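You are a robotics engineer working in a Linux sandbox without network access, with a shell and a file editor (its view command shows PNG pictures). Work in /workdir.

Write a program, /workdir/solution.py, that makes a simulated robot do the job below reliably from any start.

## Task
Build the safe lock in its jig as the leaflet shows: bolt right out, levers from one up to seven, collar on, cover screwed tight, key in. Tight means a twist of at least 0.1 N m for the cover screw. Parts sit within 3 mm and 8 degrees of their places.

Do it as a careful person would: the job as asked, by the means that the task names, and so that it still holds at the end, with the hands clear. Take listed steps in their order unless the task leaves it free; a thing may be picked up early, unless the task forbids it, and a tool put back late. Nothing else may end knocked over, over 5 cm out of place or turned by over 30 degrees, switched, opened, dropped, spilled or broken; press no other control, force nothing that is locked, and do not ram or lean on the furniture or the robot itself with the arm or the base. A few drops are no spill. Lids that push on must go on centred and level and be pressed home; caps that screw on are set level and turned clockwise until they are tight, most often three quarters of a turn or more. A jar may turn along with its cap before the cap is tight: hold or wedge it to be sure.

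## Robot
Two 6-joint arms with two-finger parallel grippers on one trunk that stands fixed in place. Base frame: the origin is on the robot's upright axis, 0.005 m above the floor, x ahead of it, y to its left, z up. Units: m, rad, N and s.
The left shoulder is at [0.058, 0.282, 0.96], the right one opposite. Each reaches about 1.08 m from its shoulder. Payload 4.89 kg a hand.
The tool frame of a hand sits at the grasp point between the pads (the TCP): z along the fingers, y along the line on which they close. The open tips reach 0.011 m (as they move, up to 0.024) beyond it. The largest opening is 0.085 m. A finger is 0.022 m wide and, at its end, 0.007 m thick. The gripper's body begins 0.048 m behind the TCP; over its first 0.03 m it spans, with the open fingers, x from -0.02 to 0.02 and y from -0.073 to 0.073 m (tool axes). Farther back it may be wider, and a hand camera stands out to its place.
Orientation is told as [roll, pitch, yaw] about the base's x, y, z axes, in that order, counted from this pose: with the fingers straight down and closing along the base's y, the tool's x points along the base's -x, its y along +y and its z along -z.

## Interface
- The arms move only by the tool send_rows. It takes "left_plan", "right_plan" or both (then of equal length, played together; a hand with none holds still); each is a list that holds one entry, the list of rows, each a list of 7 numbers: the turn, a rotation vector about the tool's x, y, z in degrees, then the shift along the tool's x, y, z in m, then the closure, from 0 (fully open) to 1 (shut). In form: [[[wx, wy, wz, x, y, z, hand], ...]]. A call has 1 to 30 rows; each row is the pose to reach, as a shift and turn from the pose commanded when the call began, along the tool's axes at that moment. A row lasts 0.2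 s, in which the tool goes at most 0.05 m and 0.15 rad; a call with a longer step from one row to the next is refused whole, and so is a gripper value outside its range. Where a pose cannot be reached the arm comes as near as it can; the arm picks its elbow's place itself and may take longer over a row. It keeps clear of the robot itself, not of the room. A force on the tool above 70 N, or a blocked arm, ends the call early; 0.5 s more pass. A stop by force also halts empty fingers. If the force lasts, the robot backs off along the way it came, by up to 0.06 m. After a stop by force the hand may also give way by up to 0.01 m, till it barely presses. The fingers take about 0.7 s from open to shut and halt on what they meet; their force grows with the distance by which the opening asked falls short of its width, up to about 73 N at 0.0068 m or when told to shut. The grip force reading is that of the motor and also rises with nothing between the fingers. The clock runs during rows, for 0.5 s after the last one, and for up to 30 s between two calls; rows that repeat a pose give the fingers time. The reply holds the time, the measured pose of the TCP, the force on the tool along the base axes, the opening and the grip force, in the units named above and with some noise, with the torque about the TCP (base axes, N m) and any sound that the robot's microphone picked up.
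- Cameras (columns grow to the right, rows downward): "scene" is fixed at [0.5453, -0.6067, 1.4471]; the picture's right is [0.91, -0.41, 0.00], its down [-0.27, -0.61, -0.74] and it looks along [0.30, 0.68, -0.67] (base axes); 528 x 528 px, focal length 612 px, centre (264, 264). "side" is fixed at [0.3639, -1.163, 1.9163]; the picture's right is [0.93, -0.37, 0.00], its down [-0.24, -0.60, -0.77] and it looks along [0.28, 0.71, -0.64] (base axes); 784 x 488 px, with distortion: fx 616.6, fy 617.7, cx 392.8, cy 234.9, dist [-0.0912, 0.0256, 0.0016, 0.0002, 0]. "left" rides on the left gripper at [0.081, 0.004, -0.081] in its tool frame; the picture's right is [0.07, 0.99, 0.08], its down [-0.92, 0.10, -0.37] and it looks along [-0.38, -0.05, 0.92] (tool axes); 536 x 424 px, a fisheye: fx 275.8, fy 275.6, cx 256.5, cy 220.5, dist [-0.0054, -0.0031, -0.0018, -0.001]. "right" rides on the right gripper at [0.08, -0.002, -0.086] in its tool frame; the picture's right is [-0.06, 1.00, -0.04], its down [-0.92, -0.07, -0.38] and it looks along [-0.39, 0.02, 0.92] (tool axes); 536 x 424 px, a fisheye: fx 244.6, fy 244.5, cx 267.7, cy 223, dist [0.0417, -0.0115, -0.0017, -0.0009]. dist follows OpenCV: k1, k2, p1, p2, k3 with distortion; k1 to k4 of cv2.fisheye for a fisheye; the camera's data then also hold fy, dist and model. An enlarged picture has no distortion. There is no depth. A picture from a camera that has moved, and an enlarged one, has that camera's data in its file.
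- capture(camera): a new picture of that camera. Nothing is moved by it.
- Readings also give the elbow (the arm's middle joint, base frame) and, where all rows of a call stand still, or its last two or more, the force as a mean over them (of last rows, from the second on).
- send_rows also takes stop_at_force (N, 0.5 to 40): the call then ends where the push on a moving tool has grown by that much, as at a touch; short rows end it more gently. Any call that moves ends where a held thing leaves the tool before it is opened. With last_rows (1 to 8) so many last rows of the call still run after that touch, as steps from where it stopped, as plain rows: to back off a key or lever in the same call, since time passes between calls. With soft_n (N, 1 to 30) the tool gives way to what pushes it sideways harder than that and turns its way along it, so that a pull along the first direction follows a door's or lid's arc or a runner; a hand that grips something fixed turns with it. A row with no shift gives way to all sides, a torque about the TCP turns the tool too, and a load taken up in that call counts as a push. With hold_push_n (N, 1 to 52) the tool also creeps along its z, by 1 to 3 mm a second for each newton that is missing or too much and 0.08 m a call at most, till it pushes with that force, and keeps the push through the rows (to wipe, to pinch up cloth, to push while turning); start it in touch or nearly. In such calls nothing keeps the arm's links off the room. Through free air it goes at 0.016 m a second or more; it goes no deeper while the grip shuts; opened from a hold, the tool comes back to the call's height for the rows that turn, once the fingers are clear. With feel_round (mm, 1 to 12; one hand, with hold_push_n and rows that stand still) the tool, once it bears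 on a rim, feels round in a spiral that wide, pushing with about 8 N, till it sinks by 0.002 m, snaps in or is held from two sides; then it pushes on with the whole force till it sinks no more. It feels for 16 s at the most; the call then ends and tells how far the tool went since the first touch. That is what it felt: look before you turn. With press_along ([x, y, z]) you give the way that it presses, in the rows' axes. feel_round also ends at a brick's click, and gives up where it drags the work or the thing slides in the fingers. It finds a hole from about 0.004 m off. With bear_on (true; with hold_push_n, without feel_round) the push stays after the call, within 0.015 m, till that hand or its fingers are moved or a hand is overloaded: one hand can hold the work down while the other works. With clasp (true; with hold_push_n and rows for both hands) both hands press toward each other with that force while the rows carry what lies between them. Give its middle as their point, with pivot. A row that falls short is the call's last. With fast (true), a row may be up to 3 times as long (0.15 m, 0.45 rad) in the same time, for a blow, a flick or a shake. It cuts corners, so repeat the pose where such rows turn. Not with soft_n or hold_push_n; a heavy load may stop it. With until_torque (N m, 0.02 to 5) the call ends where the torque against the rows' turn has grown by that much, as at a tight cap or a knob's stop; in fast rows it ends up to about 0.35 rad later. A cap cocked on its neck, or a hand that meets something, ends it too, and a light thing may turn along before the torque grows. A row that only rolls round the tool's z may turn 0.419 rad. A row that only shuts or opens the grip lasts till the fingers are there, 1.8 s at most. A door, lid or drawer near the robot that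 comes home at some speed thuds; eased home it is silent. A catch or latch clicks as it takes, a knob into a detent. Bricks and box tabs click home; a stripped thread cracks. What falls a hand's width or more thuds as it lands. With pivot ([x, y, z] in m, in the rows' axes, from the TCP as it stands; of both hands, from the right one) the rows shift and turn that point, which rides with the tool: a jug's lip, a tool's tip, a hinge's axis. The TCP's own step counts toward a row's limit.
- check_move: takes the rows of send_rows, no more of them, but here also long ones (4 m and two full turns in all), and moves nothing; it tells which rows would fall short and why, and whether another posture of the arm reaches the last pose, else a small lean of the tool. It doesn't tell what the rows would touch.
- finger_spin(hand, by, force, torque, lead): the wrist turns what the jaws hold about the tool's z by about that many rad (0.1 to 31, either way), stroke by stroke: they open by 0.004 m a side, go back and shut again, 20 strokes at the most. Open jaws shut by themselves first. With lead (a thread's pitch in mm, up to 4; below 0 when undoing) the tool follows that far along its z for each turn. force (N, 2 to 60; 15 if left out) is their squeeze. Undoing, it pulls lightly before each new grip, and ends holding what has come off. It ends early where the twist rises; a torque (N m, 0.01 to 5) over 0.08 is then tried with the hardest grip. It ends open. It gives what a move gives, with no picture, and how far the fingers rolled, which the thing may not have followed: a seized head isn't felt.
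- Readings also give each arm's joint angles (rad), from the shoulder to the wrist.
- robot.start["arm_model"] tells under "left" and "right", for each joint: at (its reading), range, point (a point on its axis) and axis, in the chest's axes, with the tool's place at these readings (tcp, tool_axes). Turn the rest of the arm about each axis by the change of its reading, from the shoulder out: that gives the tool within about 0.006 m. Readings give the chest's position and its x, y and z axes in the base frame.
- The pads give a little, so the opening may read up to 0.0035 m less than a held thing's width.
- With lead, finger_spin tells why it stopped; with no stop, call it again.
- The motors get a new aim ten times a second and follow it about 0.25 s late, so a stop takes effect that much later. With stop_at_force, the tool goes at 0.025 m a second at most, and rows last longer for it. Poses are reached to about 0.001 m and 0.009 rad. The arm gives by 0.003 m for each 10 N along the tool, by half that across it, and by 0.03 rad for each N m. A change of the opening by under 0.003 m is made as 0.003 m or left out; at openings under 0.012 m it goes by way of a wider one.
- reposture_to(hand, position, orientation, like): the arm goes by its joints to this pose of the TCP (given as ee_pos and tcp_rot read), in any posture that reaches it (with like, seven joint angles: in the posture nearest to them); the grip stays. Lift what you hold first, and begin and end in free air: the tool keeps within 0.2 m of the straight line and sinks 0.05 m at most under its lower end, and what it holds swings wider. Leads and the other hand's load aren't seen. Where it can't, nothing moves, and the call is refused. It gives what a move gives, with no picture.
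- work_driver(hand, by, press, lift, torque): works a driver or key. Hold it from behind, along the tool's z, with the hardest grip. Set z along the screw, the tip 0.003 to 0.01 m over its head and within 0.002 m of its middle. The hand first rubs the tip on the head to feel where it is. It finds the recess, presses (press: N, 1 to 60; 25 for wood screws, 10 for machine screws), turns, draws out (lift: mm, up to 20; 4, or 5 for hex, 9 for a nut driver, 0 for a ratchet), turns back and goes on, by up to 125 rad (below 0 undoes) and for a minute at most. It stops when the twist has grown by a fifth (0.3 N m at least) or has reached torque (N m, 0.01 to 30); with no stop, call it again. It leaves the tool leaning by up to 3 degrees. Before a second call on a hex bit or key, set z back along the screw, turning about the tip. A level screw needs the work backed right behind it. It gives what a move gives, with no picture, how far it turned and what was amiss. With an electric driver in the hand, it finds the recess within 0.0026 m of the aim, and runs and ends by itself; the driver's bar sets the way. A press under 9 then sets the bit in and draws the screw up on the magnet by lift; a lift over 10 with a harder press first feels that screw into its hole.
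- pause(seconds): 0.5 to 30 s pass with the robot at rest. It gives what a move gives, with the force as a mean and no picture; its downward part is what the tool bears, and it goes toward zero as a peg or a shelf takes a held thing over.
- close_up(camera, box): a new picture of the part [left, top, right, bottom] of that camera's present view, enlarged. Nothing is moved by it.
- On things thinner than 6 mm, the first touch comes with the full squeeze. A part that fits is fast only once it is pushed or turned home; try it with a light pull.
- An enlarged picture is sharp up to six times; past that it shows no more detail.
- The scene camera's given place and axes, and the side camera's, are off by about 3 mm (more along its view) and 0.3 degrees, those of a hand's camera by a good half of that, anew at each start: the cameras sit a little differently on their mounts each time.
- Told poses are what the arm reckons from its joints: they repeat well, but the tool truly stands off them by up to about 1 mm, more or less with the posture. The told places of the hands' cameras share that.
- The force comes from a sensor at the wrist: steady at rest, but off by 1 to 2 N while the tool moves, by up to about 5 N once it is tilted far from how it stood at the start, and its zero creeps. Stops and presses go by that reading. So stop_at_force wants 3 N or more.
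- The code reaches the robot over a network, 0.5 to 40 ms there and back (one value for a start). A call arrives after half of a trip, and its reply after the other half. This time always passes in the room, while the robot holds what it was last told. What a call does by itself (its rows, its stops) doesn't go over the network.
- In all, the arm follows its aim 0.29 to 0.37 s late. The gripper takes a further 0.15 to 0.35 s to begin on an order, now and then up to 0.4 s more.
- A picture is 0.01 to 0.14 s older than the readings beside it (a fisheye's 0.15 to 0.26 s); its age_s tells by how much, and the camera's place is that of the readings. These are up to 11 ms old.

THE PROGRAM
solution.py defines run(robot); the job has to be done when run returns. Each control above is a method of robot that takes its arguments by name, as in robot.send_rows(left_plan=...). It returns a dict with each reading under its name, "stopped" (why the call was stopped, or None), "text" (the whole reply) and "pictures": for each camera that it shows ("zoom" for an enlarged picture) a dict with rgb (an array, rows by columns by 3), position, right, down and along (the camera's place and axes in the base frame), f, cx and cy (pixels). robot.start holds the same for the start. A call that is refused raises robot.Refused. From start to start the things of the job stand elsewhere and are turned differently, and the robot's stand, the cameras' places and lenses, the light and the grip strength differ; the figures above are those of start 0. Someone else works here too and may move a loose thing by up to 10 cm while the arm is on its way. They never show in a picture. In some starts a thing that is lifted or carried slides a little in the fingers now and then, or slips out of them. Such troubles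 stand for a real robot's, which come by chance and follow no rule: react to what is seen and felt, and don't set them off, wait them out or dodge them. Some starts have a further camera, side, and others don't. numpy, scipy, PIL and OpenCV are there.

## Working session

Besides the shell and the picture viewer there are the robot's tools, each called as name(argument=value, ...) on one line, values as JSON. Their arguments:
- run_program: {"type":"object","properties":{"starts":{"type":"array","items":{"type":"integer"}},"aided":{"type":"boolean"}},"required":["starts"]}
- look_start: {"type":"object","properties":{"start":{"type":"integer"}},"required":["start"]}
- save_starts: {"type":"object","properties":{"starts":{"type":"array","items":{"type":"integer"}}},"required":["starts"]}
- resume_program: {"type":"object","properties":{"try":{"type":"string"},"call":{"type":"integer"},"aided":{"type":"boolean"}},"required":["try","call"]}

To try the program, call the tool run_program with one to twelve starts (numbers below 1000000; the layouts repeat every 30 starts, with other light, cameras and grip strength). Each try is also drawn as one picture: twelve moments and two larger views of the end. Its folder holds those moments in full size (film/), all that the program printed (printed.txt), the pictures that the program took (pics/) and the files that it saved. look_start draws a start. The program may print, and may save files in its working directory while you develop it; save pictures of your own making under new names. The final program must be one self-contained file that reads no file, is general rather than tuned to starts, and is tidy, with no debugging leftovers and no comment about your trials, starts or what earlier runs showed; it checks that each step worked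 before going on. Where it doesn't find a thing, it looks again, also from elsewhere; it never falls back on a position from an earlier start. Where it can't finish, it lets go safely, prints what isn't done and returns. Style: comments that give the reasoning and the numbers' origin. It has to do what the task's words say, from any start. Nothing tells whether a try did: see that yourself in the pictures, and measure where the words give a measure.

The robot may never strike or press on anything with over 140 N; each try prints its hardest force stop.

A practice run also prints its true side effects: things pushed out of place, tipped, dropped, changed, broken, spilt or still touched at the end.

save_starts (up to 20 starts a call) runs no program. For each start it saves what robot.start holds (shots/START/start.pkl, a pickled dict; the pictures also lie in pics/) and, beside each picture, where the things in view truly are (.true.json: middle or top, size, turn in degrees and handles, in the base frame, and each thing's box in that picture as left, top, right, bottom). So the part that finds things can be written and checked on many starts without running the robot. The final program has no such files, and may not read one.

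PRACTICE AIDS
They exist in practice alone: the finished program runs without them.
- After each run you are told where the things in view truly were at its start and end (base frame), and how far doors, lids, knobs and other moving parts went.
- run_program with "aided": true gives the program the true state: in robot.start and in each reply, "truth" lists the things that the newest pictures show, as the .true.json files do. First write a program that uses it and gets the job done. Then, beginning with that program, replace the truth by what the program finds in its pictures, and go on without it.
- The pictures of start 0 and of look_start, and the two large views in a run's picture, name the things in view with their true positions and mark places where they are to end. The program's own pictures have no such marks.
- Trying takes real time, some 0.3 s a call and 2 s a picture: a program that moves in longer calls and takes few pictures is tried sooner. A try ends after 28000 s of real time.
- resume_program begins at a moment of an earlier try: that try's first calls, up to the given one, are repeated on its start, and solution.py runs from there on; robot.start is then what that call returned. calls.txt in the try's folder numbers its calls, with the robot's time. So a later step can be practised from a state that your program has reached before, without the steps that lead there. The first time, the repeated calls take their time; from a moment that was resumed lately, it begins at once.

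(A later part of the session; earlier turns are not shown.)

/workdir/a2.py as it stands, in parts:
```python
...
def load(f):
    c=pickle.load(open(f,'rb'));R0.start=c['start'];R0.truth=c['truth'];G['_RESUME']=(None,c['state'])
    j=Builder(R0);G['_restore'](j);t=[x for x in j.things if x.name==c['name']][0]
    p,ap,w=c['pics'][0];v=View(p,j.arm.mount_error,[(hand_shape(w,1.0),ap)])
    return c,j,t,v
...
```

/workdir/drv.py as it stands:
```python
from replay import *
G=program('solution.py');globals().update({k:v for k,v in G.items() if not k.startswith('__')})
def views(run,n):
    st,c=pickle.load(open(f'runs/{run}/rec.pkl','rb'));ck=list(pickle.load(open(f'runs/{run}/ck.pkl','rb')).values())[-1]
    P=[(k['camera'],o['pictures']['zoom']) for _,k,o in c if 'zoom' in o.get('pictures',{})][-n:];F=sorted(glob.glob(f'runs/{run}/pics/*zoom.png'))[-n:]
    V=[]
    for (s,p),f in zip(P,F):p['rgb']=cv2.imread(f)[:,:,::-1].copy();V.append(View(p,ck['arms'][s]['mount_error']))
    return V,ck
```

```bash
cd /workdir && cat a1.py a2.py a3.py s1.py cc.py; ls cases | head -80; ls runs; nproc; free -g; df -h . | tail -1
```

```text
"""collect astray cases from recorded runs: (job state, thing, views, truth)"""
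from replay import *
import copy
def cases(run,src=None):
    run=glob.glob('/workdir/runs/'+run)[0];G=program(src or run+'/solution.py');R=Replay(run);C=[]
    o=G['Finder'].spot_astray
    def sa(self,thing,view,spot,half):
        c=dict(run=run.split('/')[-1],state=copy.deepcopy(G['_state'](self)),name=thing.name,spot=spot,half=half,pics=[(view.lens,self.arm.pose,self.arm.width)],truth=G['_ROB'][0].truth,start=R.start);C.append(c);i=R.i
        o(self,thing,view,spot,half);c['found']=thing.pose if thing.known else None
        for k in range(i,R.i):
            for p in R.calls[k][2].get('pictures',{}).values():c['pics'].append((p,None,None))
    G['Finder'].spot_astray=sa;G['run'](R);return C
if __name__=='__main__':
    os.makedirs('cases',exist_ok=True)
    for c in cases(sys.argv[1]):
        n='%s_%d'%(c['run'],c['state']['n']);pickle.dump(c,open('cases/%s.pkl'%n,'wb'));print(n,c['name'],len(c['pics']))
"""offline test of the first-picture part of spot_astray on saved cases"""
from drv import *
import time
np.set_printoptions(precision=1,suppress=True,linewidth=170)
class R0:n=0;clock=0;truth=[]
G['_ROB'][0]=R0
def load(f):
    c=pickle.load(open(f,'rb'));R0.start=c['start'];R0.truth=c['truth'];G['_RESUME']=(None,c['state'])
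    j=Builder(R0);G['_restore'](j);t=[x for x in j.things if x.name==c['name']][0]
    p,ap,w=c['pics'][0];v=View(p,j.arm.mount_error,[(hand_shape(w,1.0),ap)])
    return c,j,t,v
def err(j,t,pose):
    name={'lever':'red white green yellow blue orange black'.split()[int(t.name[-1])-1]+' marked' if t.kind=='lever' else '','screw':'cover screw','cover':'lock cover'}.get(t.kind,t.kind)
    P=t.shape.points;c=apply(pose,(P.min(0)+P.max(0))/2)
    T=sorted([x for x in R0.truth if name in x['name']],key=lambda x:norm(x['centre']-c))
    return (c-T[0]['centre'])*1e3 if T else np.full(3,999.),(T[0]['tilt'] if T else -1)
if __name__=='__main__':
  for f in sorted(sum([glob.glob('cases/%s.pkl'%a) for a in sys.argv[1:]],[])):
    c,j,t,v=load(f);t0=time.time();print(f[6:-4],t.name)
    def fu(thing,view,fits):
        E=[(e,p,*err(j,t,p)) for e,p in fits];ok=lambda x:norm(x[2][:2])<6 and abs(x[2][2])<14 and (abs(tilt_of(x[1])/DEG-x[3])<20 or t.kind in('driver','collar'))
        good=[x for x in E if ok(x)];bad=[x for x in E if not ok(x)]
        s=lambda x:'%.2f %s t%.0f/%d'%(x[0],x[2],tilt_of(x[1])/DEG,x[3])
        print('   %.0fs'%(time.time()-t0),'true:',len(good),s(good[0]) if good else None,' false:',s(bad[0]) if bad else None)
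        return bool(good) and good[0][0]>.45
    j.follow_up=fu;G['_spa'](j,t,v,c['spot'],c['half'])
from a2 import *
def draw(v,items,mask=True,scale=2):
    im=cv2.resize(np.ascontiguousarray(v.lens['rgb'][:,:,::-1]),None,fx=scale,fy=scale,interpolation=cv2.INTER_CUBIC)
    if mask:m=cv2.resize(v.explained,None,fx=scale,fy=scale)>0;im[m]=im[m]*.6+np.array([100,0,0])
    for px,col in items:
        for p in px:cv2.circle(im,tuple(np.rint((p+.5)*scale-.5).astype(int)),1,col,-1)
    return im
if __name__=='__main__':
    c,j,t,v=load('cases/%s.pkl'%sys.argv[1]);F=[]
    j.follow_up=lambda th,vi,fits:F.extend(fits[:3]) and False
    G['_spa'](j,t,v,c['spot'],c['half'])
    cols=[(0,0,255),(0,255,0),(255,0,255),(0,255,255),(255,255,0),(255,255,255)]
    cv2.imwrite('v/a3.png',draw(v,[(v.edges_of(t.shape,p,j.hiders(t,p))[1],col) for (e,p),col in zip(F,cols)]))
    for e,p in F:print('%.2f'%e,G['pstr'](p))
import pickle,glob,numpy as np,re,sys
np.set_printoptions(precision=0,suppress=True)
N=0
for run in sorted(glob.glob('runs/%s/'%sys.argv[1])):
    try:st,C=pickle.load(open(run+'rec.pkl','rb'));ck=pickle.load(open(run+'ck.pkl','rb'))
    except Exception:continue
    if 'bolt' not in ck:continue
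    N+=1;J=np.linalg.inv(ck['bolt']['things']['jig']['pose'])
    for i,(n,kw,o) in enumerate(C):
        if 'left the tool' in (o.get('stopped') or ''):
            side='left' if 'left_plan' in kw else 'right';name=[k for k,v in ck.items() if v['n']<=i and 'after' not in k][-1]
            key={'lever':'red white green yellow blue orange black'.split()[int(name[-1])-1]+' marked' if name.startswith('lever') else '','cover':'lock cover'}.get(name.split()[0],name.split()[0])
            T=[t for c in C[i:i+12] if c[2].get('pictures') for t in c[2].get('truth',[]) if key in t['name']]
            f=lambda p:(J@np.r_[p,1])[:3]*1e3
            print(run[5:-1],name,re.search(r'row (\d+)',o['stopped'])[1],'/',len(kw[side+'_plan'][0]),'hand',f(o[side+'_ee_pos']),'lands',(f(T[0]['centre']),T[0]['tilt']) if T else None)
print(N)
import pickle,sys,numpy as np
C=pickle.load(open('/workdir/runs/%s/rec.pkl'%sys.argv[1],'rb'))[1]
for i in range(int(sys.argv[2]),int(sys.argv[3])+1):
    n,k,o=C[i-1]
    if n!='send_rows':continue
    s='left' if 'left_plan' in k else 'right';R=k[s+'_plan'][0]
    print(i,s[0],len(R),'%.0f %.0f %.1f'%tuple(np.array(o[s+'_ee_pos'])*1e3),'ask %.1f w %.1f g%.0f'%(85*(1-R[-1][6]),o[s+'_gripper_width']*1e3,o[s+'_grip_force']),'F %.0f %.0f %.0f'%tuple(o[s+'_contact_force']),(o['stopped'] or '')[11:52].replace('(%s hand): '%s,''))
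018_start1_190.pkl
018_start2_86.pkl
018_start7_53.pkl
027_start13_158.pkl
027_start13_47.pkl
027_start13_776.pkl
027_start5_171.pkl
027_start5_186.pkl
027_start5_194.pkl
027_start5_209.pkl
027_start5_217.pkl
002_start0
003_start0
005_start0
006_start0
007_start0
008_start1
008_start5
008_start8
009_start0
009_start1
009_start5
009_start8
010_start8
011_start8
012_start10
012_start11
012_start12
012_start2
012_start3
012_start30
012_start4
012_start6
012_start7
012_start9
013_start12
014_start11
015_start3
016_start10
017_start1
018_start1
018_start12
018_start2
018_start7
019_start12
020_start12
021_start1
022_start1
023_start1
024_start1
025_start1
026_start12
026_start13
026_start18
026_start2
026_start3
026_start5
027_start12
027_start13
027_start18
027_start2
027_start3
027_start5
028_start0
028_start1
028_start6
028_start8
029_start10
029_start11
029_start14
029_start15
029_start16
029_start4
029_start7
029_start9
030_start14
031_start14
2
               total        used        free      shared  buff/cache   available
Mem:               3           0           3           0           0           3
Swap:              0           0           0
/dev/vda        252G  3.7G   78G   5% /
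```

```bash
cd /workdir && python3 s1.py '0[012]*' | grep -v 012_start11 | head -30; cat runs/029_start14/printed.txt | head; python3 sv.py '029*' | cut -c1-420 | head -90
```

```text
012_start12 lever 2 5 / 11 hand [-113.    2.   42.] lands (array([-161.,   57.,  -31.]), 180)
012_start2 lever 7 7 / 12 hand [-72. -38.  42.] lands (array([-124.,  -77.,  -31.]), 3)
012_start6 screw 2 16 / 19 hand [51. 30. 31.] lands None
012_start7 lever 7 12 / 28 hand [-120.    1.   42.] lands (array([-118.,   13.,  -39.]), 180)
017_start1 lever 2 9 / 22 hand [-12.   5.  21.] lands (array([-10.,   3., -19.]), 0)
018_start2 lever 2 4 / 4 hand [-290.   -6.   24.] lands (array([-300.,   -4.,  -23.]), 0)
018_start7 bolt 3 / 17 hand [ 144. -195.   77.] lands (array([  97., -164.,  -28.]), 0)
027_start5 lever 7 12 / 12 hand [-6.  4. 33.] lands (array([-11.,  15.,  -4.]), 46)
027_start5 lever 7 3 / 4 hand [28. 46. 72.] lands None
028_start0 lever 3 1 / 14 hand [-83. -18.  42.] lands (array([-103.,  -11.,  -30.]), 15)
028_start1 lever 1 7 / 7 hand [-47.   3.  41.] lands (array([-106.,    6.,  -31.]), 13)
028_start1 lever 4 4 / 4 hand [-281. -116.   25.] lands (array([-276., -121.,  -21.]), 0)
028_start8 lever 4 3 / 3 hand [-34. -22.  21.] lands (array([-15., -24.,  -9.]), 26)
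029_start11 bolt 9 / 30 hand [  38. -131.  137.] lands (array([223., -16., -29.]), 176)
029_start14 bolt 12 / 27 hand [  7. -86. 105.] lands (array([ -4., -64., -16.]), 164)
029_start14 lever 7 8 / 30 hand [   1. -123.   84.] lands (array([ -82., -182.,  -39.]), 0)
029_start14 lever 7 2 / 3 hand [ -73. -163.  -13.] lands (array([ -68., -181.,  -39.]), 0)
029_start14 lever 7 2 / 3 hand [ -65. -162.  -13.] lands (array([ -87., -176.,  -39.]), 0)
029_start14 lever 7 3 / 3 hand [ -87. -180.  -13.] lands (array([ -74., -176.,  -39.]), 0)
34
Stopped: the driver is out of reach.
Not done: key is not in place; screw 1 is not tight; screw 2 is not tight; the screwdriver is not back.
## 029_start10
 163 DROP lever 7: e.96 FOUND@169(1mm t179/180) pinchl8 no-hold pinchl8 handover-lever OK <235 !! send_rows ['heard: thud']> 
 236 DROP cover: e.80 FOUND@242(0mm t1/0) gripr0 OK 
 799 DROP key: e.55 e.49 e.39 e.41 e.49 e.39 e.61 FOUND@829(66mm t25/103) gripl1 no-hold gripl1 no-hold gripl2 no-hold gripl4 closely#245=.39 e.64 FOUND@859(0mm t101/103) pinchr9 handover-key missed-seat missed-seat missed-seat OK 
 [912 1792s] END scale 
## 029_start11
closely#23=.13 e.86 FOUND@50(0mm t1/0) 
 60 DROP bolt: e.76 FOUND@66(0mm t175/176) pinchr7 handover-bolt 
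 84 SLIP: e.43 e.45 e.45 e.38 e.58 FOUND@106(272mm t101/176) pinchr7 closely#36=.38 e.45 e.45 e.46 e.45 e.37 e.38 e.39 e.37 none e.47 e.44 e.50 e.49 e.41 e.43 e.38 e.37 none e.44 e.54 e.41 e.56 FOUND@193(268mm t81/176) pinchr7 closely#38=.41 e.45 e.44 e.42 e.43 e.39 e.40 e.37 e.38 none e.49 e.48 e.52 e.52 e.49 e.48 e.41 e.40 none e.44 e.54 e.48 e.48 e.46 e.46 e.44 e.45 none e.47 e.62 FOUND@301(286mm t98/176) pinchr6 
 [936 2873s] END scale 
## 029_start14
closely#23=.07 e.94 FOUND@50(0mm t0/0) 
 61 DROP bolt: e.75 FOUND@67(0mm t163/163) pinchl9 handover-bolt 
 76 SLIP: e.81 FOUND@82(0mm t165/164) pinchl6 handover-bolt missed-seat missed-seat missed-seat missed-seat missed-seat OK 
 280 DROP lever 7: e.94 FOUND@286(0mm t179/180) pinchl9 handover-lever 
 307 SLIP: e.40 e.89 FOUND@317(1mm t0/0) gripl8 no-hold gripl7 closely#112=.38 e.94 FOUND@335(0mm t5/0) gripl9 gripl6 
 343 SLIP: no-hold gripl6 closely#116=.21 e.91 FOUND@353(0mm t2/0) gripl8 no-hold gripl6 closely#119=.34 e.93 FOUND@370(0mm t2/0) gripl8 
 377 SLIP: no-hold gripl7 closely#122=.21 e.94 FOUND@387(0mm t1/0) gripl6 
 393 SLIP: no-hold gripl7 closely#125=.28 e.94 FOUND@403(0mm t1/0) gripl7 OK 
 499 DROP driver: e.31 e.27 none e.61 FOUND@515(12mm t80/22) 
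 [517 1048s] END scale 
## 029_start15
 182 DROP collar: e.29 e.60 FOUND@192(244mm t106/180) pinchl27 no-hold pinchl27 no-hold pinchl28 no-hold pinchl28 no-hold pinchl30 no-hold pinchl30 no-hold pinchl31 no-hold pinchl31 no-hold pinchl30 no-hold pinchl30 no-hold pinchl32 no-hold pinchl32 no-hold pinchl33 no-hold pinchl33 closely#96=.43 e.49 e.74 FOUND@301(311mm t90/180) pinchl27 closely#98=.45 e.61 FOUND@309(334mm t86/180) gripl36 closely#100=.23 e.78 FOU
 [355 828s] END scale 0
## 029_start16
 182 DROP collar: e.85 FOUND@188(0mm t2/0) gripl4 OK 
 250 DROP screw 2: e.56 FOUND@256(4mm t169/78) pinchr8 no-hold pinchr8 closely#109=.47 e.66 FOUND@272(5mm t166/78) pinchr9 closely#111=.45 e.63 FOUND@280(6mm t175/78) pinchr8 closely#113=.28 e.65 FOUND@288(2mm t79/78) pinchr13 handover-screw hand_over#121=.25 set-down e.64 FOUND@317(10mm t172/78) pinchr8 closely#123=.49 e.58 FOUND@325(9mm t174/78) pinchr8 closely#125=.35 e.63 FOUND@334(10mm t174/78) pinchr8 closely#1
 [418 880s] END scale 1
## 029_start4
 203 DROP cover: e.56 FOUND@209(0mm t0/0) gripr0 OK <233 !! send_rows ['heard: thud']> 
 234 DROP screw 2: e.60 FOUND@240(6mm t71/78) pinchr8 closely#101=.45 e.66 FOUND@249(1mm t78/78) pinchr8 handover-screw missed-seat set-down e.69 FOUND@288(1mm t83/78) pinchr9 handover-screw missed-seat set-down e.65 FOUND@327(6mm t175/78) pinchr9 no-hold pinchr8 closely#124=.42 e.68 FOUND@343(9mm t165/78) pinchr8 closely#126=.45 e.67 FOUND@351(6mm t90/78) pinchr8 closely#128=.49 e.62 FOUND@359(12mm t175/78) pinchr8 
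 433 DROP driver: e.48 e.56 FOUND@443(4mm t141/60) pinchl53 set-down e.85 FOUND@464(3mm t83/22) gripr8 gripr0 OK 
 [742 1718s] END scale 
## 029_start7
<51 !! send_rows ['heard: thud']> 
 52 DROP bolt: e.82 FOUND@58(0mm t90/90) pinchl11 handover-bolt OK 
 197 DROP collar: e.85 FOUND@203(0mm t6/0) gripl2 OK 
 261 DROP screw 2: e.50 e.56 FOUND@271(123mm t83/180) gripr63 closely#117=.27 e.47 e.55 e.52 e.50 e.62 FOUND@295(183mm t136/180) 
 [297 584s] END scale 1
## 029_start9
 177 DROP collar: e.88 FOUND@183(0mm t2/0) gripl3 OK 
 229 DROP screw 1: e.46 e.51 e.39 e.47 e.49 e.52 e.37 e.38 none e.61 FOUND@269(107mm t175/78) pinchr8 e.51 e.47 e.44 e.40 e.59 FOUND@293(5mm t178/78) pinchr8 no-hold pinchr9 e.68 FOUND@308(3mm t11/78) gripr0 closely#106=.46 e.49 e.54 e.50 e.47 e.64 FOUND@332(4mm t169/78) pinchr8 e.61 FOUND@340(6mm t14/78) gripr0 no-hold gripr1 closely#111=.38 e.60 FOUND@355(7mm t15/78) gripr1 closely#113=.49 e.67 FOUND@363(11mm t173/
 [443 966s] END scale 0
```

```bash
cd /workdir && ls shots | tr '\n' ' '; cat mont.py; python3 - <<'E'
import pickle,numpy as np,cv2
np.set_printoptions(precision=2,suppress=True)
ims=[]
for s in range(20):
    try:st=pickle.load(open(f'shots/{s}/start.pkl','rb'))
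    except Exception as e:continue
    p=st['pictures']['scene'];print(s,np.array(p['position']),np.array(p['along']),p['rgb'].shape,round(p['f']),p.get('model'),'side' in st['pictures'])
    if s in(1,2,5,7,11,13):ims.append(cv2.resize(p['rgb'][:,:,::-1],(480,480)))
cv2.imwrite('v/sc.png',np.vstack([np.hstack(ims[:3]),np.hstack(ims[3:6])]))
E
```

```text
0 1 10 11 12 13 14 15 16 17 18 19 2 3 30 31 32 4 5 6 60 61 7 8 9 import sys,cv2,numpy as np
def mont(files,out,cols=3,scale=1.0):
    ims=[cv2.imread(f) if isinstance(f,str) else f for f in files]
    ims=[cv2.resize(i,None,fx=scale,fy=scale,interpolation=cv2.INTER_AREA if scale<1 else cv2.INTER_CUBIC) for i in ims]
    ims=[cv2.cvtColor(i,cv2.COLOR_GRAY2BGR) if i.ndim==2 else i for i in ims]
    h=max(i.shape[0] for i in ims);w=max(i.shape[1] for i in ims)
    rows=(len(ims)+cols-1)//cols
    M=np.zeros((rows*h,cols*w,3),np.uint8)
    for k,i in enumerate(ims):
        M[k//cols*h:k//cols*h+i.shape[0],k%cols*w:k%cols*w+i.shape[1]]=i
    cv2.imwrite(out,M)
if __name__=='__main__':
    mont(sys.argv[4:],sys.argv[1],int(sys.argv[2]),float(sys.argv[3]))
0 [ 0.55 -0.61  1.45] [ 0.3   0.68 -0.67] (528, 528, 3) 612 None True
1 [ 1.2  -0.32  1.55] [-0.52  0.32 -0.79] (528, 528, 3) 552 None True
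2 [ 0.68 -0.65  1.79] [ 0.15  0.64 -0.75] (528, 528, 3) 725 None True
3 [ 0.56 -1.02  1.53] [ 0.2   0.82 -0.54] (528, 528, 3) 725 None True
4 [1.22 0.4  1.51] [-0.5  -0.48 -0.72] (528, 528, 3) 519 None True
5 [ 0.58 -0.75  1.36] [ 0.33  0.74 -0.59] (528, 528, 3) 576 None True
6 [ 0.5  -0.53  1.53] [ 0.35  0.58 -0.73] (528, 528, 3) 607 None True
7 [0.3  0.9  2.19] [ 0.29 -0.51 -0.81] (528, 528, 3) 725 None True
8 [ 0.24 -0.61  1.35] [ 0.53  0.61 -0.6 ] (528, 528, 3) 542 None True
9 [ 0.29 -0.95  1.58] [ 0.38  0.68 -0.63] (528, 528, 3) 681 None True
10 [0.84 0.76 1.42] [-0.05 -0.77 -0.63] (528, 528, 3) 447 None True
11 [ 0.8  -0.65  1.4 ] [-0.03  0.77 -0.64] (528, 528, 3) 513 None True
12 [0.66 0.6  1.52] [ 0.18 -0.64 -0.75] (528, 528, 3) 560 None True
13 [0.66 0.55 1.56] [ 0.22 -0.61 -0.76] (528, 528, 3) 542 None True
14 [ 0.72 -0.72  1.37] [ 0.02  0.8  -0.61] (528, 528, 3) 449 None True
15 [ 0.26 -0.74  1.39] [ 0.42  0.7  -0.58] (528, 528, 3) 564 None True
16 [ 0.69 -0.9   1.84] [ 0.08  0.65 -0.75] (528, 528, 3) 715 None True
17 [ 0.67 -0.59  1.57] [ 0.11  0.58 -0.81] (528, 528, 3) 522 None True
18 [ 0.71 -0.63  1.42] [ 0.08  0.75 -0.65] (528, 528, 3) 507 None True
19 [ 0.67 -0.76  1.33] [ 0.13  0.81 -0.57] (528, 528, 3) 523 None True
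```

View /workdir/v/sc.png

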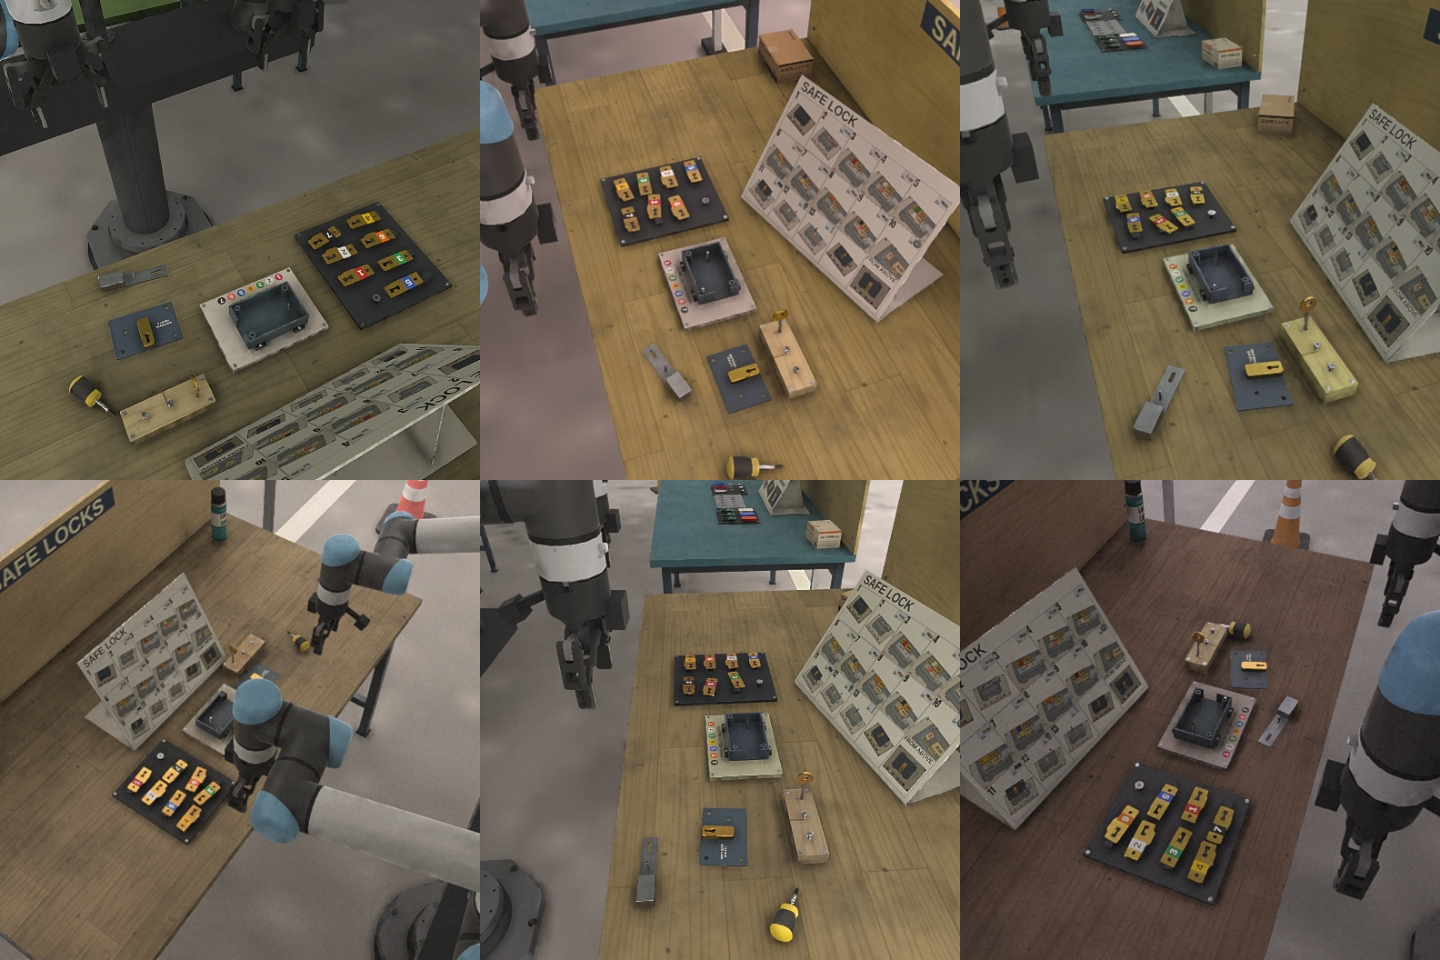

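```bash
cd /workdir && python3 - <<'E'
import pickle,numpy as np
C=pickle.load(open('runs/031_start14/rec.pkl','rb'))[1]
out=[]
for i,(n,k,o) in enumerate(C):
    if n=='send_rows' and 'left_plan' in k:
        R=k['left_plan'][0]
        if len(R)==2 and o['left_grip_force']>6: out.append('%.1f/%.0f'%(o['left_gripper_width']*1e3-85*(1-R[-1][6]),o['left_grip_force']))
print(out)
E
cat pg.py; python3 pg.py '028*' '029*' '018*' | cut -c1-200 | head -60
```

```text
['2.6/22', '2.6/23', '2.6/24', '2.4/20', '2.4/18', '2.5/20', '2.6/24', '2.5/17', '2.4/18', '2.4/18', '2.4/17', '2.5/18', '2.4/19', '2.4/22', '2.6/20', '2.5/17', '2.9/19', '2.4/18', '2.9/18', '2.9/13']
import glob,re,pickle,sys
for f in sorted(sum([glob.glob('runs/%s/log.txt'%a) for a in sys.argv[1:]],[])):
    C=None;g=None;o=[];tilt=0
    for l in open(f):
        if 'look_closely' in l:tilt=float(re.search(r' t([\d.]+)\)',l)[1])
        if '] grip ' in l:g=l
        if 'gripped lever' in l and 'probe' in g and min(tilt,180-tilt)<6:
            C=C or pickle.load(open(f.replace('log.txt','rec.pkl'),'rb'))[1];n=int(l[1:].split()[0]);s=g.split()[5];a,b=C[n-2][2],C[n-1][2]
            v=lambda k:float((re.search("'%s': ([-\\d.]+)"%k,g) or [0,0])[1])
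            o.append('%s p%.0f o%.0f dw%.1f g%.0f dz%.1f F%.0f>%.0f;'%('pinch' if 'pinch' in g else '',v('pitch')*57.3,v('offset')*1e3,float(l.split()[6])-float(l.split()[8]),b[s+'_grip_force'],(b[s+'_ee_pos'][2]-a[s+'_ee_pos'][2])*1e3,a[s+'_contact_force'][2],b[s+'_contact_force'][2]))
    if o:print(f[5:-8],*o)
028_start0 pinch p0 o0 dw0.4 g35 dz0.4 F3>4; pinch p0 o0 dw-0.2 g35 dz0.0 F-1>-1; pinch p0 o0 dw-0.2 g28 dz2.0 F1>7;  p0 o0 dw0.2 g34 dz0.7 F3>5;
028_start8 pinch p-12 o0 dw0.1 g22 dz2.1 F2>6;  p16 o0 dw4.9 g0 dz-0.1 F2>6;  p16 o0 dw0.1 g27 dz0.7 F3>3;
029_start10 pinch p24 o0 dw0.3 g24 dz0.4 F6>6; pinch p24 o0 dw0.0 g23 dz0.0 F-1>-1;
029_start14 pinch p0 o0 dw0.1 g30 dz2.1 F1>4; pinch p0 o0 dw0.2 g30 dz-0.1 F-2>-2;  p0 o4 dw-3.3 g0 dz3.6 F2>9;  p0 o0 dw-3.8 g0 dz2.9 F3>1;  p0 o4 dw-4.0 g0 dz3.6 F3>9;  p0 o-4 dw-4.1 g0 dz3.6 F2>2; 
```

```bash
cd /workdir && cat fits.py k1.py k2.py drv.py; grep -n -E "fit#(10[0-9]|11[0-9]|12[0-9]) |NOTE|gripped|lowered" runs/029_start4/log.txt | sed -n '/PRACTICE DROP screw/,$p' | cut -c1-150 | head -60
```

```text
"""python3 fits.py RUN out.png cols size i j k ...: overlays of logged fits"""
import sys,pickle,glob,os,cv2,numpy as np
from mont import mont
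def draw(run,ids,size):
    run=glob.glob('/workdir/runs/'+run)[0];F=pickle.load(open(run+'/fits.pkl','rb'));st,calls=pickle.load(open(run+'/rec.pkl','rb'))
    files=sorted(glob.glob(run+'/pics/*.png'),key=lambda f:int(os.path.basename(f).split('_')[0]))
    nums=[i+1 for i,c in enumerate(calls) for _ in c[2].get('pictures',{})];files=dict(zip(nums,files[len(files)-len(nums):]))
    out=[]
    for i in ids:
        if i.startswith('c'):n,who,px=int(i[1:]),'',[]
        else:n,who,px=F[int(i)][:3]
        im=cv2.imread(files[n]);k=size/max(im.shape)
        im=cv2.resize((255*(im/255)**0.75).astype(np.uint8),None,fx=k,fy=k,interpolation=cv2.INTER_AREA if k<1 else cv2.INTER_CUBIC)
        for q in px:
            u,v=np.round((q+.5)*k-.5).astype(int);im[v:v+1,u:u+1]=(255,0,255)
            if size>300:cv2.circle(im,(int(u),int(v)),1,(255,0,255),-1)
        cv2.putText(im,'%s %s'%(i,who),(2,12),0,.4,(0,255,255));out.append(im)
    return out
if __name__=='__main__':
    mont(draw(sys.argv[1],sys.argv[5:],int(sys.argv[4])),sys.argv[2],int(sys.argv[3]))
from drv import *
def fitview(run,i):
    run='runs/'+run;F=pickle.load(open(run+'/fits.pkl','rb'));R=Replay(run);n,who,px,pose,vp=F[i];k=0
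    for c in R.calls[:n]:
        for p in c[2].get('pictures',{}).values():f=R.files[k];k+=1
    p['rgb']=cv2.imread(f)[:,:,::-1].copy();v=View(p);v.pose=vp;s=c[1]['camera'];a=Arm(R,s);a.read([c for c in R.calls[:n] if c[0]=='send_rows'][-1][2]);v.hiders=[(hand_shape(a.width,1.0),a.pose)];return v,pose,a
def ortho(v,pose,f,us,vs):
    U,V=np.meshgrid(us,vs);return np.clip(255*(np.clip(v.colours(v.pixels(apply(pose,np.dstack(f(U,V))*MM))),0,255)/255)**.75,0,255).astype(np.uint8)[:,:,::-1].copy()
if __name__=='__main__':
    v,pose,a=fitview('027_start2',158)
    im=ortho(v,pose,lambda U,V:(0*U,V,U),np.arange(-5,95,.1),np.arange(-18,18,.1))
    for z in range(0,95,5):cv2.line(im,(z*10+50,0),(z*10+50,12),(0,255,255));cv2.putText(im,str(z),(z*10+42,24),0,.4,(0,255,255))
    for y in range(-15,16,5):cv2.line(im,(0,y*10+180),(12,y*10+180),(0,255,255))
    v,pose2,a=fitview('027_start2',157);im2=ortho(v,pose,lambda U,V:(0*U,V,U),np.arange(-5,95,.1),np.arange(-18,18,.1))
    mont([im,im2],'v/f.png',1)
from k1 import *
import re
D=[]
for f in sorted(glob.glob('runs/0[12][278]_start*/log.txt')):
    run=f.split('/')[1];L=open(f).read()
    if '===== key' not in L:continue
    sc=float(L.split('END scale')[1].split()[0])
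    for i,who,s in re.findall(r'fit#(\d+) (\w+) sup (\S+)',L.split('===== key')[1]):
        if who in('look_closely','look_at_load','check_seat') and float(s)>.5:
            try:v,pose,a=fitview(run,int(i));D.append((who,v,pose,sc,a))
            except Exception as e:pass
print(len(D))
def ks(scale,d=6.3,top=60,bt=1.6,bw=1.8,c=72.8,D_=28.9,b=11,z1=20.3,z0=1.2,h=75.5,ex=.12,new=0):
    shape = Shape(scale, 0.8,ex).prism(circle(0, 0, d), 0.8, top, "side foot"+" top"*new)
    shape.prism(oblong(-bt, bt, -b, -3), z0, z1)
    shape.prism(circle(0, c, D_), -bw, bw, "top foot", ACROSS_X)
    for face in (-bw, bw):shape.loop(circle(0, h, 10.4), face, ACROSS_X)
    return shape
def score(P):
    S={}
    for who,v,pose,sc,a in D:
        sh=ks(sc,**P);p,s=refine(sh,pose,v,spread_of(1,1,1,1),1.5*MM);S.setdefault(who,[]).append(s)
    return np.mean(sum(S.values(),[])),{k:'%.2f/%.2f'%(np.mean(x),min(x)) for k,x in S.items()}
print(score({}))
P=dict(d=6.0,top=62.5,bt=1.5,bw=1.8,c=73,D_=28.9,b=11,z1=20.5,z0=1.4,h=76.2,new=1);best=score(P);print(best)
for it in range(2):
  for k,st in dict(d=.2,bt=.2,bw=.15,c=.4,D_=.4,b=.6,z1=.4,h=.5).items():
    for sg in(1,-1):
        while 1:
            Q={**P,k:round(P[k]+sg*st,2)};s=score(Q)
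            if s[0]>best[0]+.001:P,best=Q,s
            else:break
print(P,best);print(score({**P,'ex':.2}))
from replay import *
G=program('solution.py');globals().update({k:v for k,v in G.items() if not k.startswith('__')})
def views(run,n):
    st,c=pickle.load(open(f'runs/{run}/rec.pkl','rb'));ck=list(pickle.load(open(f'runs/{run}/ck.pkl','rb')).values())[-1]
    P=[(k['camera'],o['pictures']['zoom']) for _,k,o in c if 'zoom' in o.get('pictures',{})][-n:];F=sorted(glob.glob(f'runs/{run}/pics/*zoom.png'))[-n:]
    V=[]
    for (s,p),f in zip(P,F):p['rgb']=cv2.imread(f)[:,:,::-1].copy();V.append(View(p,ck['arms'][s]['mount_error']))
    return V,ck
212:[234 426s] NOTE PRACTICE DROP screw 2 16 22
213:[234 426s] NOTE slipped screw 2
216:[240 440s]   fit#100 _t sup 0.61 (878.4 -215.4 753.8 y6.6 t70.5) moved 0.0mm 0.0deg
217:[240 440s] NOTE astray screw 2 True 12.9s err [-0.3 -3.   5.9] yaw 7/-164 tilt 71/78
219:[243 450s]   fit#101 look_closely sup 0.45 (878.8 -214.1 753.9 y4.7 t70.5) moved 1.4mm 1.9deg
222:[249 465s]   fit#102 _t sup 0.52 (880.3 -212.9 749.8 y2.8 t77.7) moved 0.0mm 0.0deg
223:[249 465s] NOTE astray screw 2 True 13.2s err [ 0.7 -0.9  0.8] yaw 3/-164 tilt 78/78
225:[252 475s]   fit#103 look_closely sup 0.81 (879.5 -213.1 750.0 y4.5 t77.8) moved 0.8mm 1.7deg
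227:[256 484s] gripped screw 2 width 4.4 of 5.2 78.8 [ 1.18 -0.28  3.6 ]
228:[258 486s]   fit#104 look_at_load sup 0.53 (879.0 -213.4 775.0 y4.4 t78.2) moved 0.3mm 0.3deg
229:[258 486s]   fit#105 slid sup 0.80 (879.2 -214.5 771.1 y4.4 t72.4) moved 2.3mm 5.5deg
231:[258 486s] NOTE handover screw 2 [ 0.    0.   11.28] -16.0 45.0
232:[261 495s]   fit#106 look_at_load sup 0.72 (678.5 -5.2 867.7 y-170.5 t31.0) moved 0.4mm 0.2deg
233:[261 495s]   fit#107 slid sup 0.62 (678.5 -4.5 866.0 y-170.8 t32.8) moved 1.1mm 2.2deg
235:[264 503s]   fit#108 hand_over sup 0.51 (678.5 -5.4 868.4 y-171.6 t26.4) moved 0.7mm 4.7deg
236:[266 508s] gripped screw 2 width 10.0 of 10.2 49.7 [ 0.11 -1.32 -1.36]
237:[271 522s]   fit#109 look_at_load sup 0.59 (862.7 -131.4 796.2 y-65.0 t0.5) moved 1.1mm 0.5deg
238:[271 522s]   fit#110 slid sup 0.58 (864.9 -131.7 794.2 y-64.7 t3.9) moved 2.6mm 4.1deg
240:[272 522s]   fit#111 look_at_case sup 0.96 (836.6 -80.6 788.9 y-94.4 t0.0) moved 0.4mm 0.0deg
244:[276 528s] lowered to 12.1 of -0.1 [-1.1  -0.02  4.03]
245:[276 528s] NOTE missed seat screw 2 12.056730786836
246:[277 529s] NOTE set down screw 2
250:[288 558s]   fit#112 _t sup 0.60 (631.7 -66.7 750.7 y15.4 t82.5) moved 0.0mm 0.0deg
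251:[288 558s] NOTE astray screw 2 True 11.1s err [-0.9 -0.5  0.9] yaw 15/-166 tilt 83/78
253:[291 568s]   fit#113 look_closely sup 0.76 (633.7 -66.7 750.7 y12.5 t82.5) moved 2.0mm 3.0deg
255:[295 577s] gripped screw 2 width 4.4 of 5.2 79.1 [ 1.1  -0.77  3.31]
256:[297 578s]   fit#114 look_at_load sup 0.73 (631.9 -66.6 776.0 y12.5 t83.2) moved 0.4mm 0.7deg
257:[297 578s]   fit#115 slid sup 0.81 (632.2 -66.8 770.0 y11.8 t84.0) moved 3.9mm 1.6deg
259:[297 578s] NOTE handover screw 2 [ 0.    0.   11.28] -16.0 29.999999999999996
260:[300 587s]   fit#116 look_at_load sup 0.65 (678.3 -6.1 868.2 y-168.8 t39.0) moved 0.2mm 0.3deg
261:[300 587s]   fit#117 slid sup 0.71 (678.1 -3.3 865.8 y-169.3 t40.5) moved 1.6mm 2.0deg
263:[303 596s]   fit#118 hand_over sup 0.58 (677.1 -3.0 864.8 y-170.0 t39.6) moved 1.5mm 0.7deg
264:[305 601s] gripped screw 2 width 10.4 of 10.2 27.5 [ 1.7  -2.82  1.57]
265:[310 616s]   fit#119 look_at_load sup 0.58 (863.8 -131.3 796.1 y-49.7 t0.6) moved 0.6mm 0.8deg
266:[310 616s]   fit#120 slid sup 0.59 (867.4 -132.5 792.3 y-49.9 t7.4) moved 4.1mm 7.6deg
268:[311 616s]   fit#121 look_at_case sup 0.95 (836.8 -80.7 788.8 y-94.4 t0.0) moved 0.3mm 0.0deg
270:[316 623s] lowered to 13.5 of -2.4 [-0.4 -0.8  0.5]
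271:[316 623s] NOTE missed seat screw 2 13.510786075414337
272:[317 624s] NOTE set down screw 2
275:[327 652s]   fit#122 _t sup 0.50 (628.2 -79.9 763.1 y56.3 t175.0) moved 0.0mm 0.0deg
276:[327 652s] NOTE astray screw 2 True 17.7s err [-0.6 -5.2  3. ] yaw 56/-147 tilt 175/78
278:[330 663s]   fit#123 look_closely sup 0.67 (628.7 -79.7 763.1 y56.3 t175.0) moved 0.6mm 0.2deg
279:[333 669s] gripped screw 2 width 0.0 of 5.2 72.6 [-0.42 -0.68  5.39]
280:[334 672s] NOTE no hold -0.8546759288819983
282:[337 680s]   fit#124 look_closely sup 0.42 (629.3 -80.0 763.1 y56.6 t175.0) moved 0.6mm 0.3deg
285:[343 696s]   fit#125 _t sup 0.57 (634.6 -77.4 769.0 y-1.9 t164.7) moved 0.0mm 0.0deg
286:[343 696s] NOTE astray screw 2 True 14.9s err [-1.8 -3.7  9.1] yaw -2/-173 tilt 165/78
288:[345 702s]   fit#126 look_closely sup 0.45 (634.9 -77.0 769.0 y-5.0 t164.7) moved 0.5mm 3.1deg
291:[351 720s]   fit#127 _t sup 0.47 (631.0 -64.2 757.2 y0.8 t90.3) moved 0.0mm 0.0deg
292:[351 720s] NOTE astray screw 2 True 16.4s err [-2.9  0.6  6.2] yaw 1/-173 tilt 90/78
294:[353 726s]   fit#128 look_closely sup 0.49 (630.4 -64.5 757.2 y0.4 t90.3) moved 0.6mm 0.4deg
297:[359 741s]   fit#129 _t sup 0.53 (632.4 -77.1 771.9 y80.7 t174.6) moved 0.0mm 0.0deg
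298:[359 741s] NOTE astray screw 2 True 13.8s err [-2.4 -3.4 11.7] yaw 81/-173 tilt 175/78
301:[364 755s] gripped screw 2 width 0.0 of 5.2 66.8 [ 0.18 -0.56  1.81]
302:[365 756s] NOTE no hold -3.6053159015015934
308:[374 783s] NOTE astray screw 2 True 17.1s err [-2.9 -3.5  9.1] yaw -171/-173 tilt 177/78
314:[382 808s] NOTE astray screw 2 True 15.0s err [-3.1 -4.7 10. ] yaw 152/-173 tilt 170/78
320:[391 834s] NOTE astray screw 2 True 12.8s err [-2.9  0.4  1.3] yaw 8/-173 tilt 86/78
323:[396 846s] gripped screw 2 width 4.4 of 5.2 79.3 [ 1.37 -0.65  3.63]
327:[398 848s] NOTE handover screw 2 [ 0.    0.   11.28] -16.0 0.0
```

```bash
cd /workdir && python3 fits.py 029_start4 v/f.png 4 330 103 105 106 108 109 113 115 118 119 122 123 127
```

```text
(no output)
```

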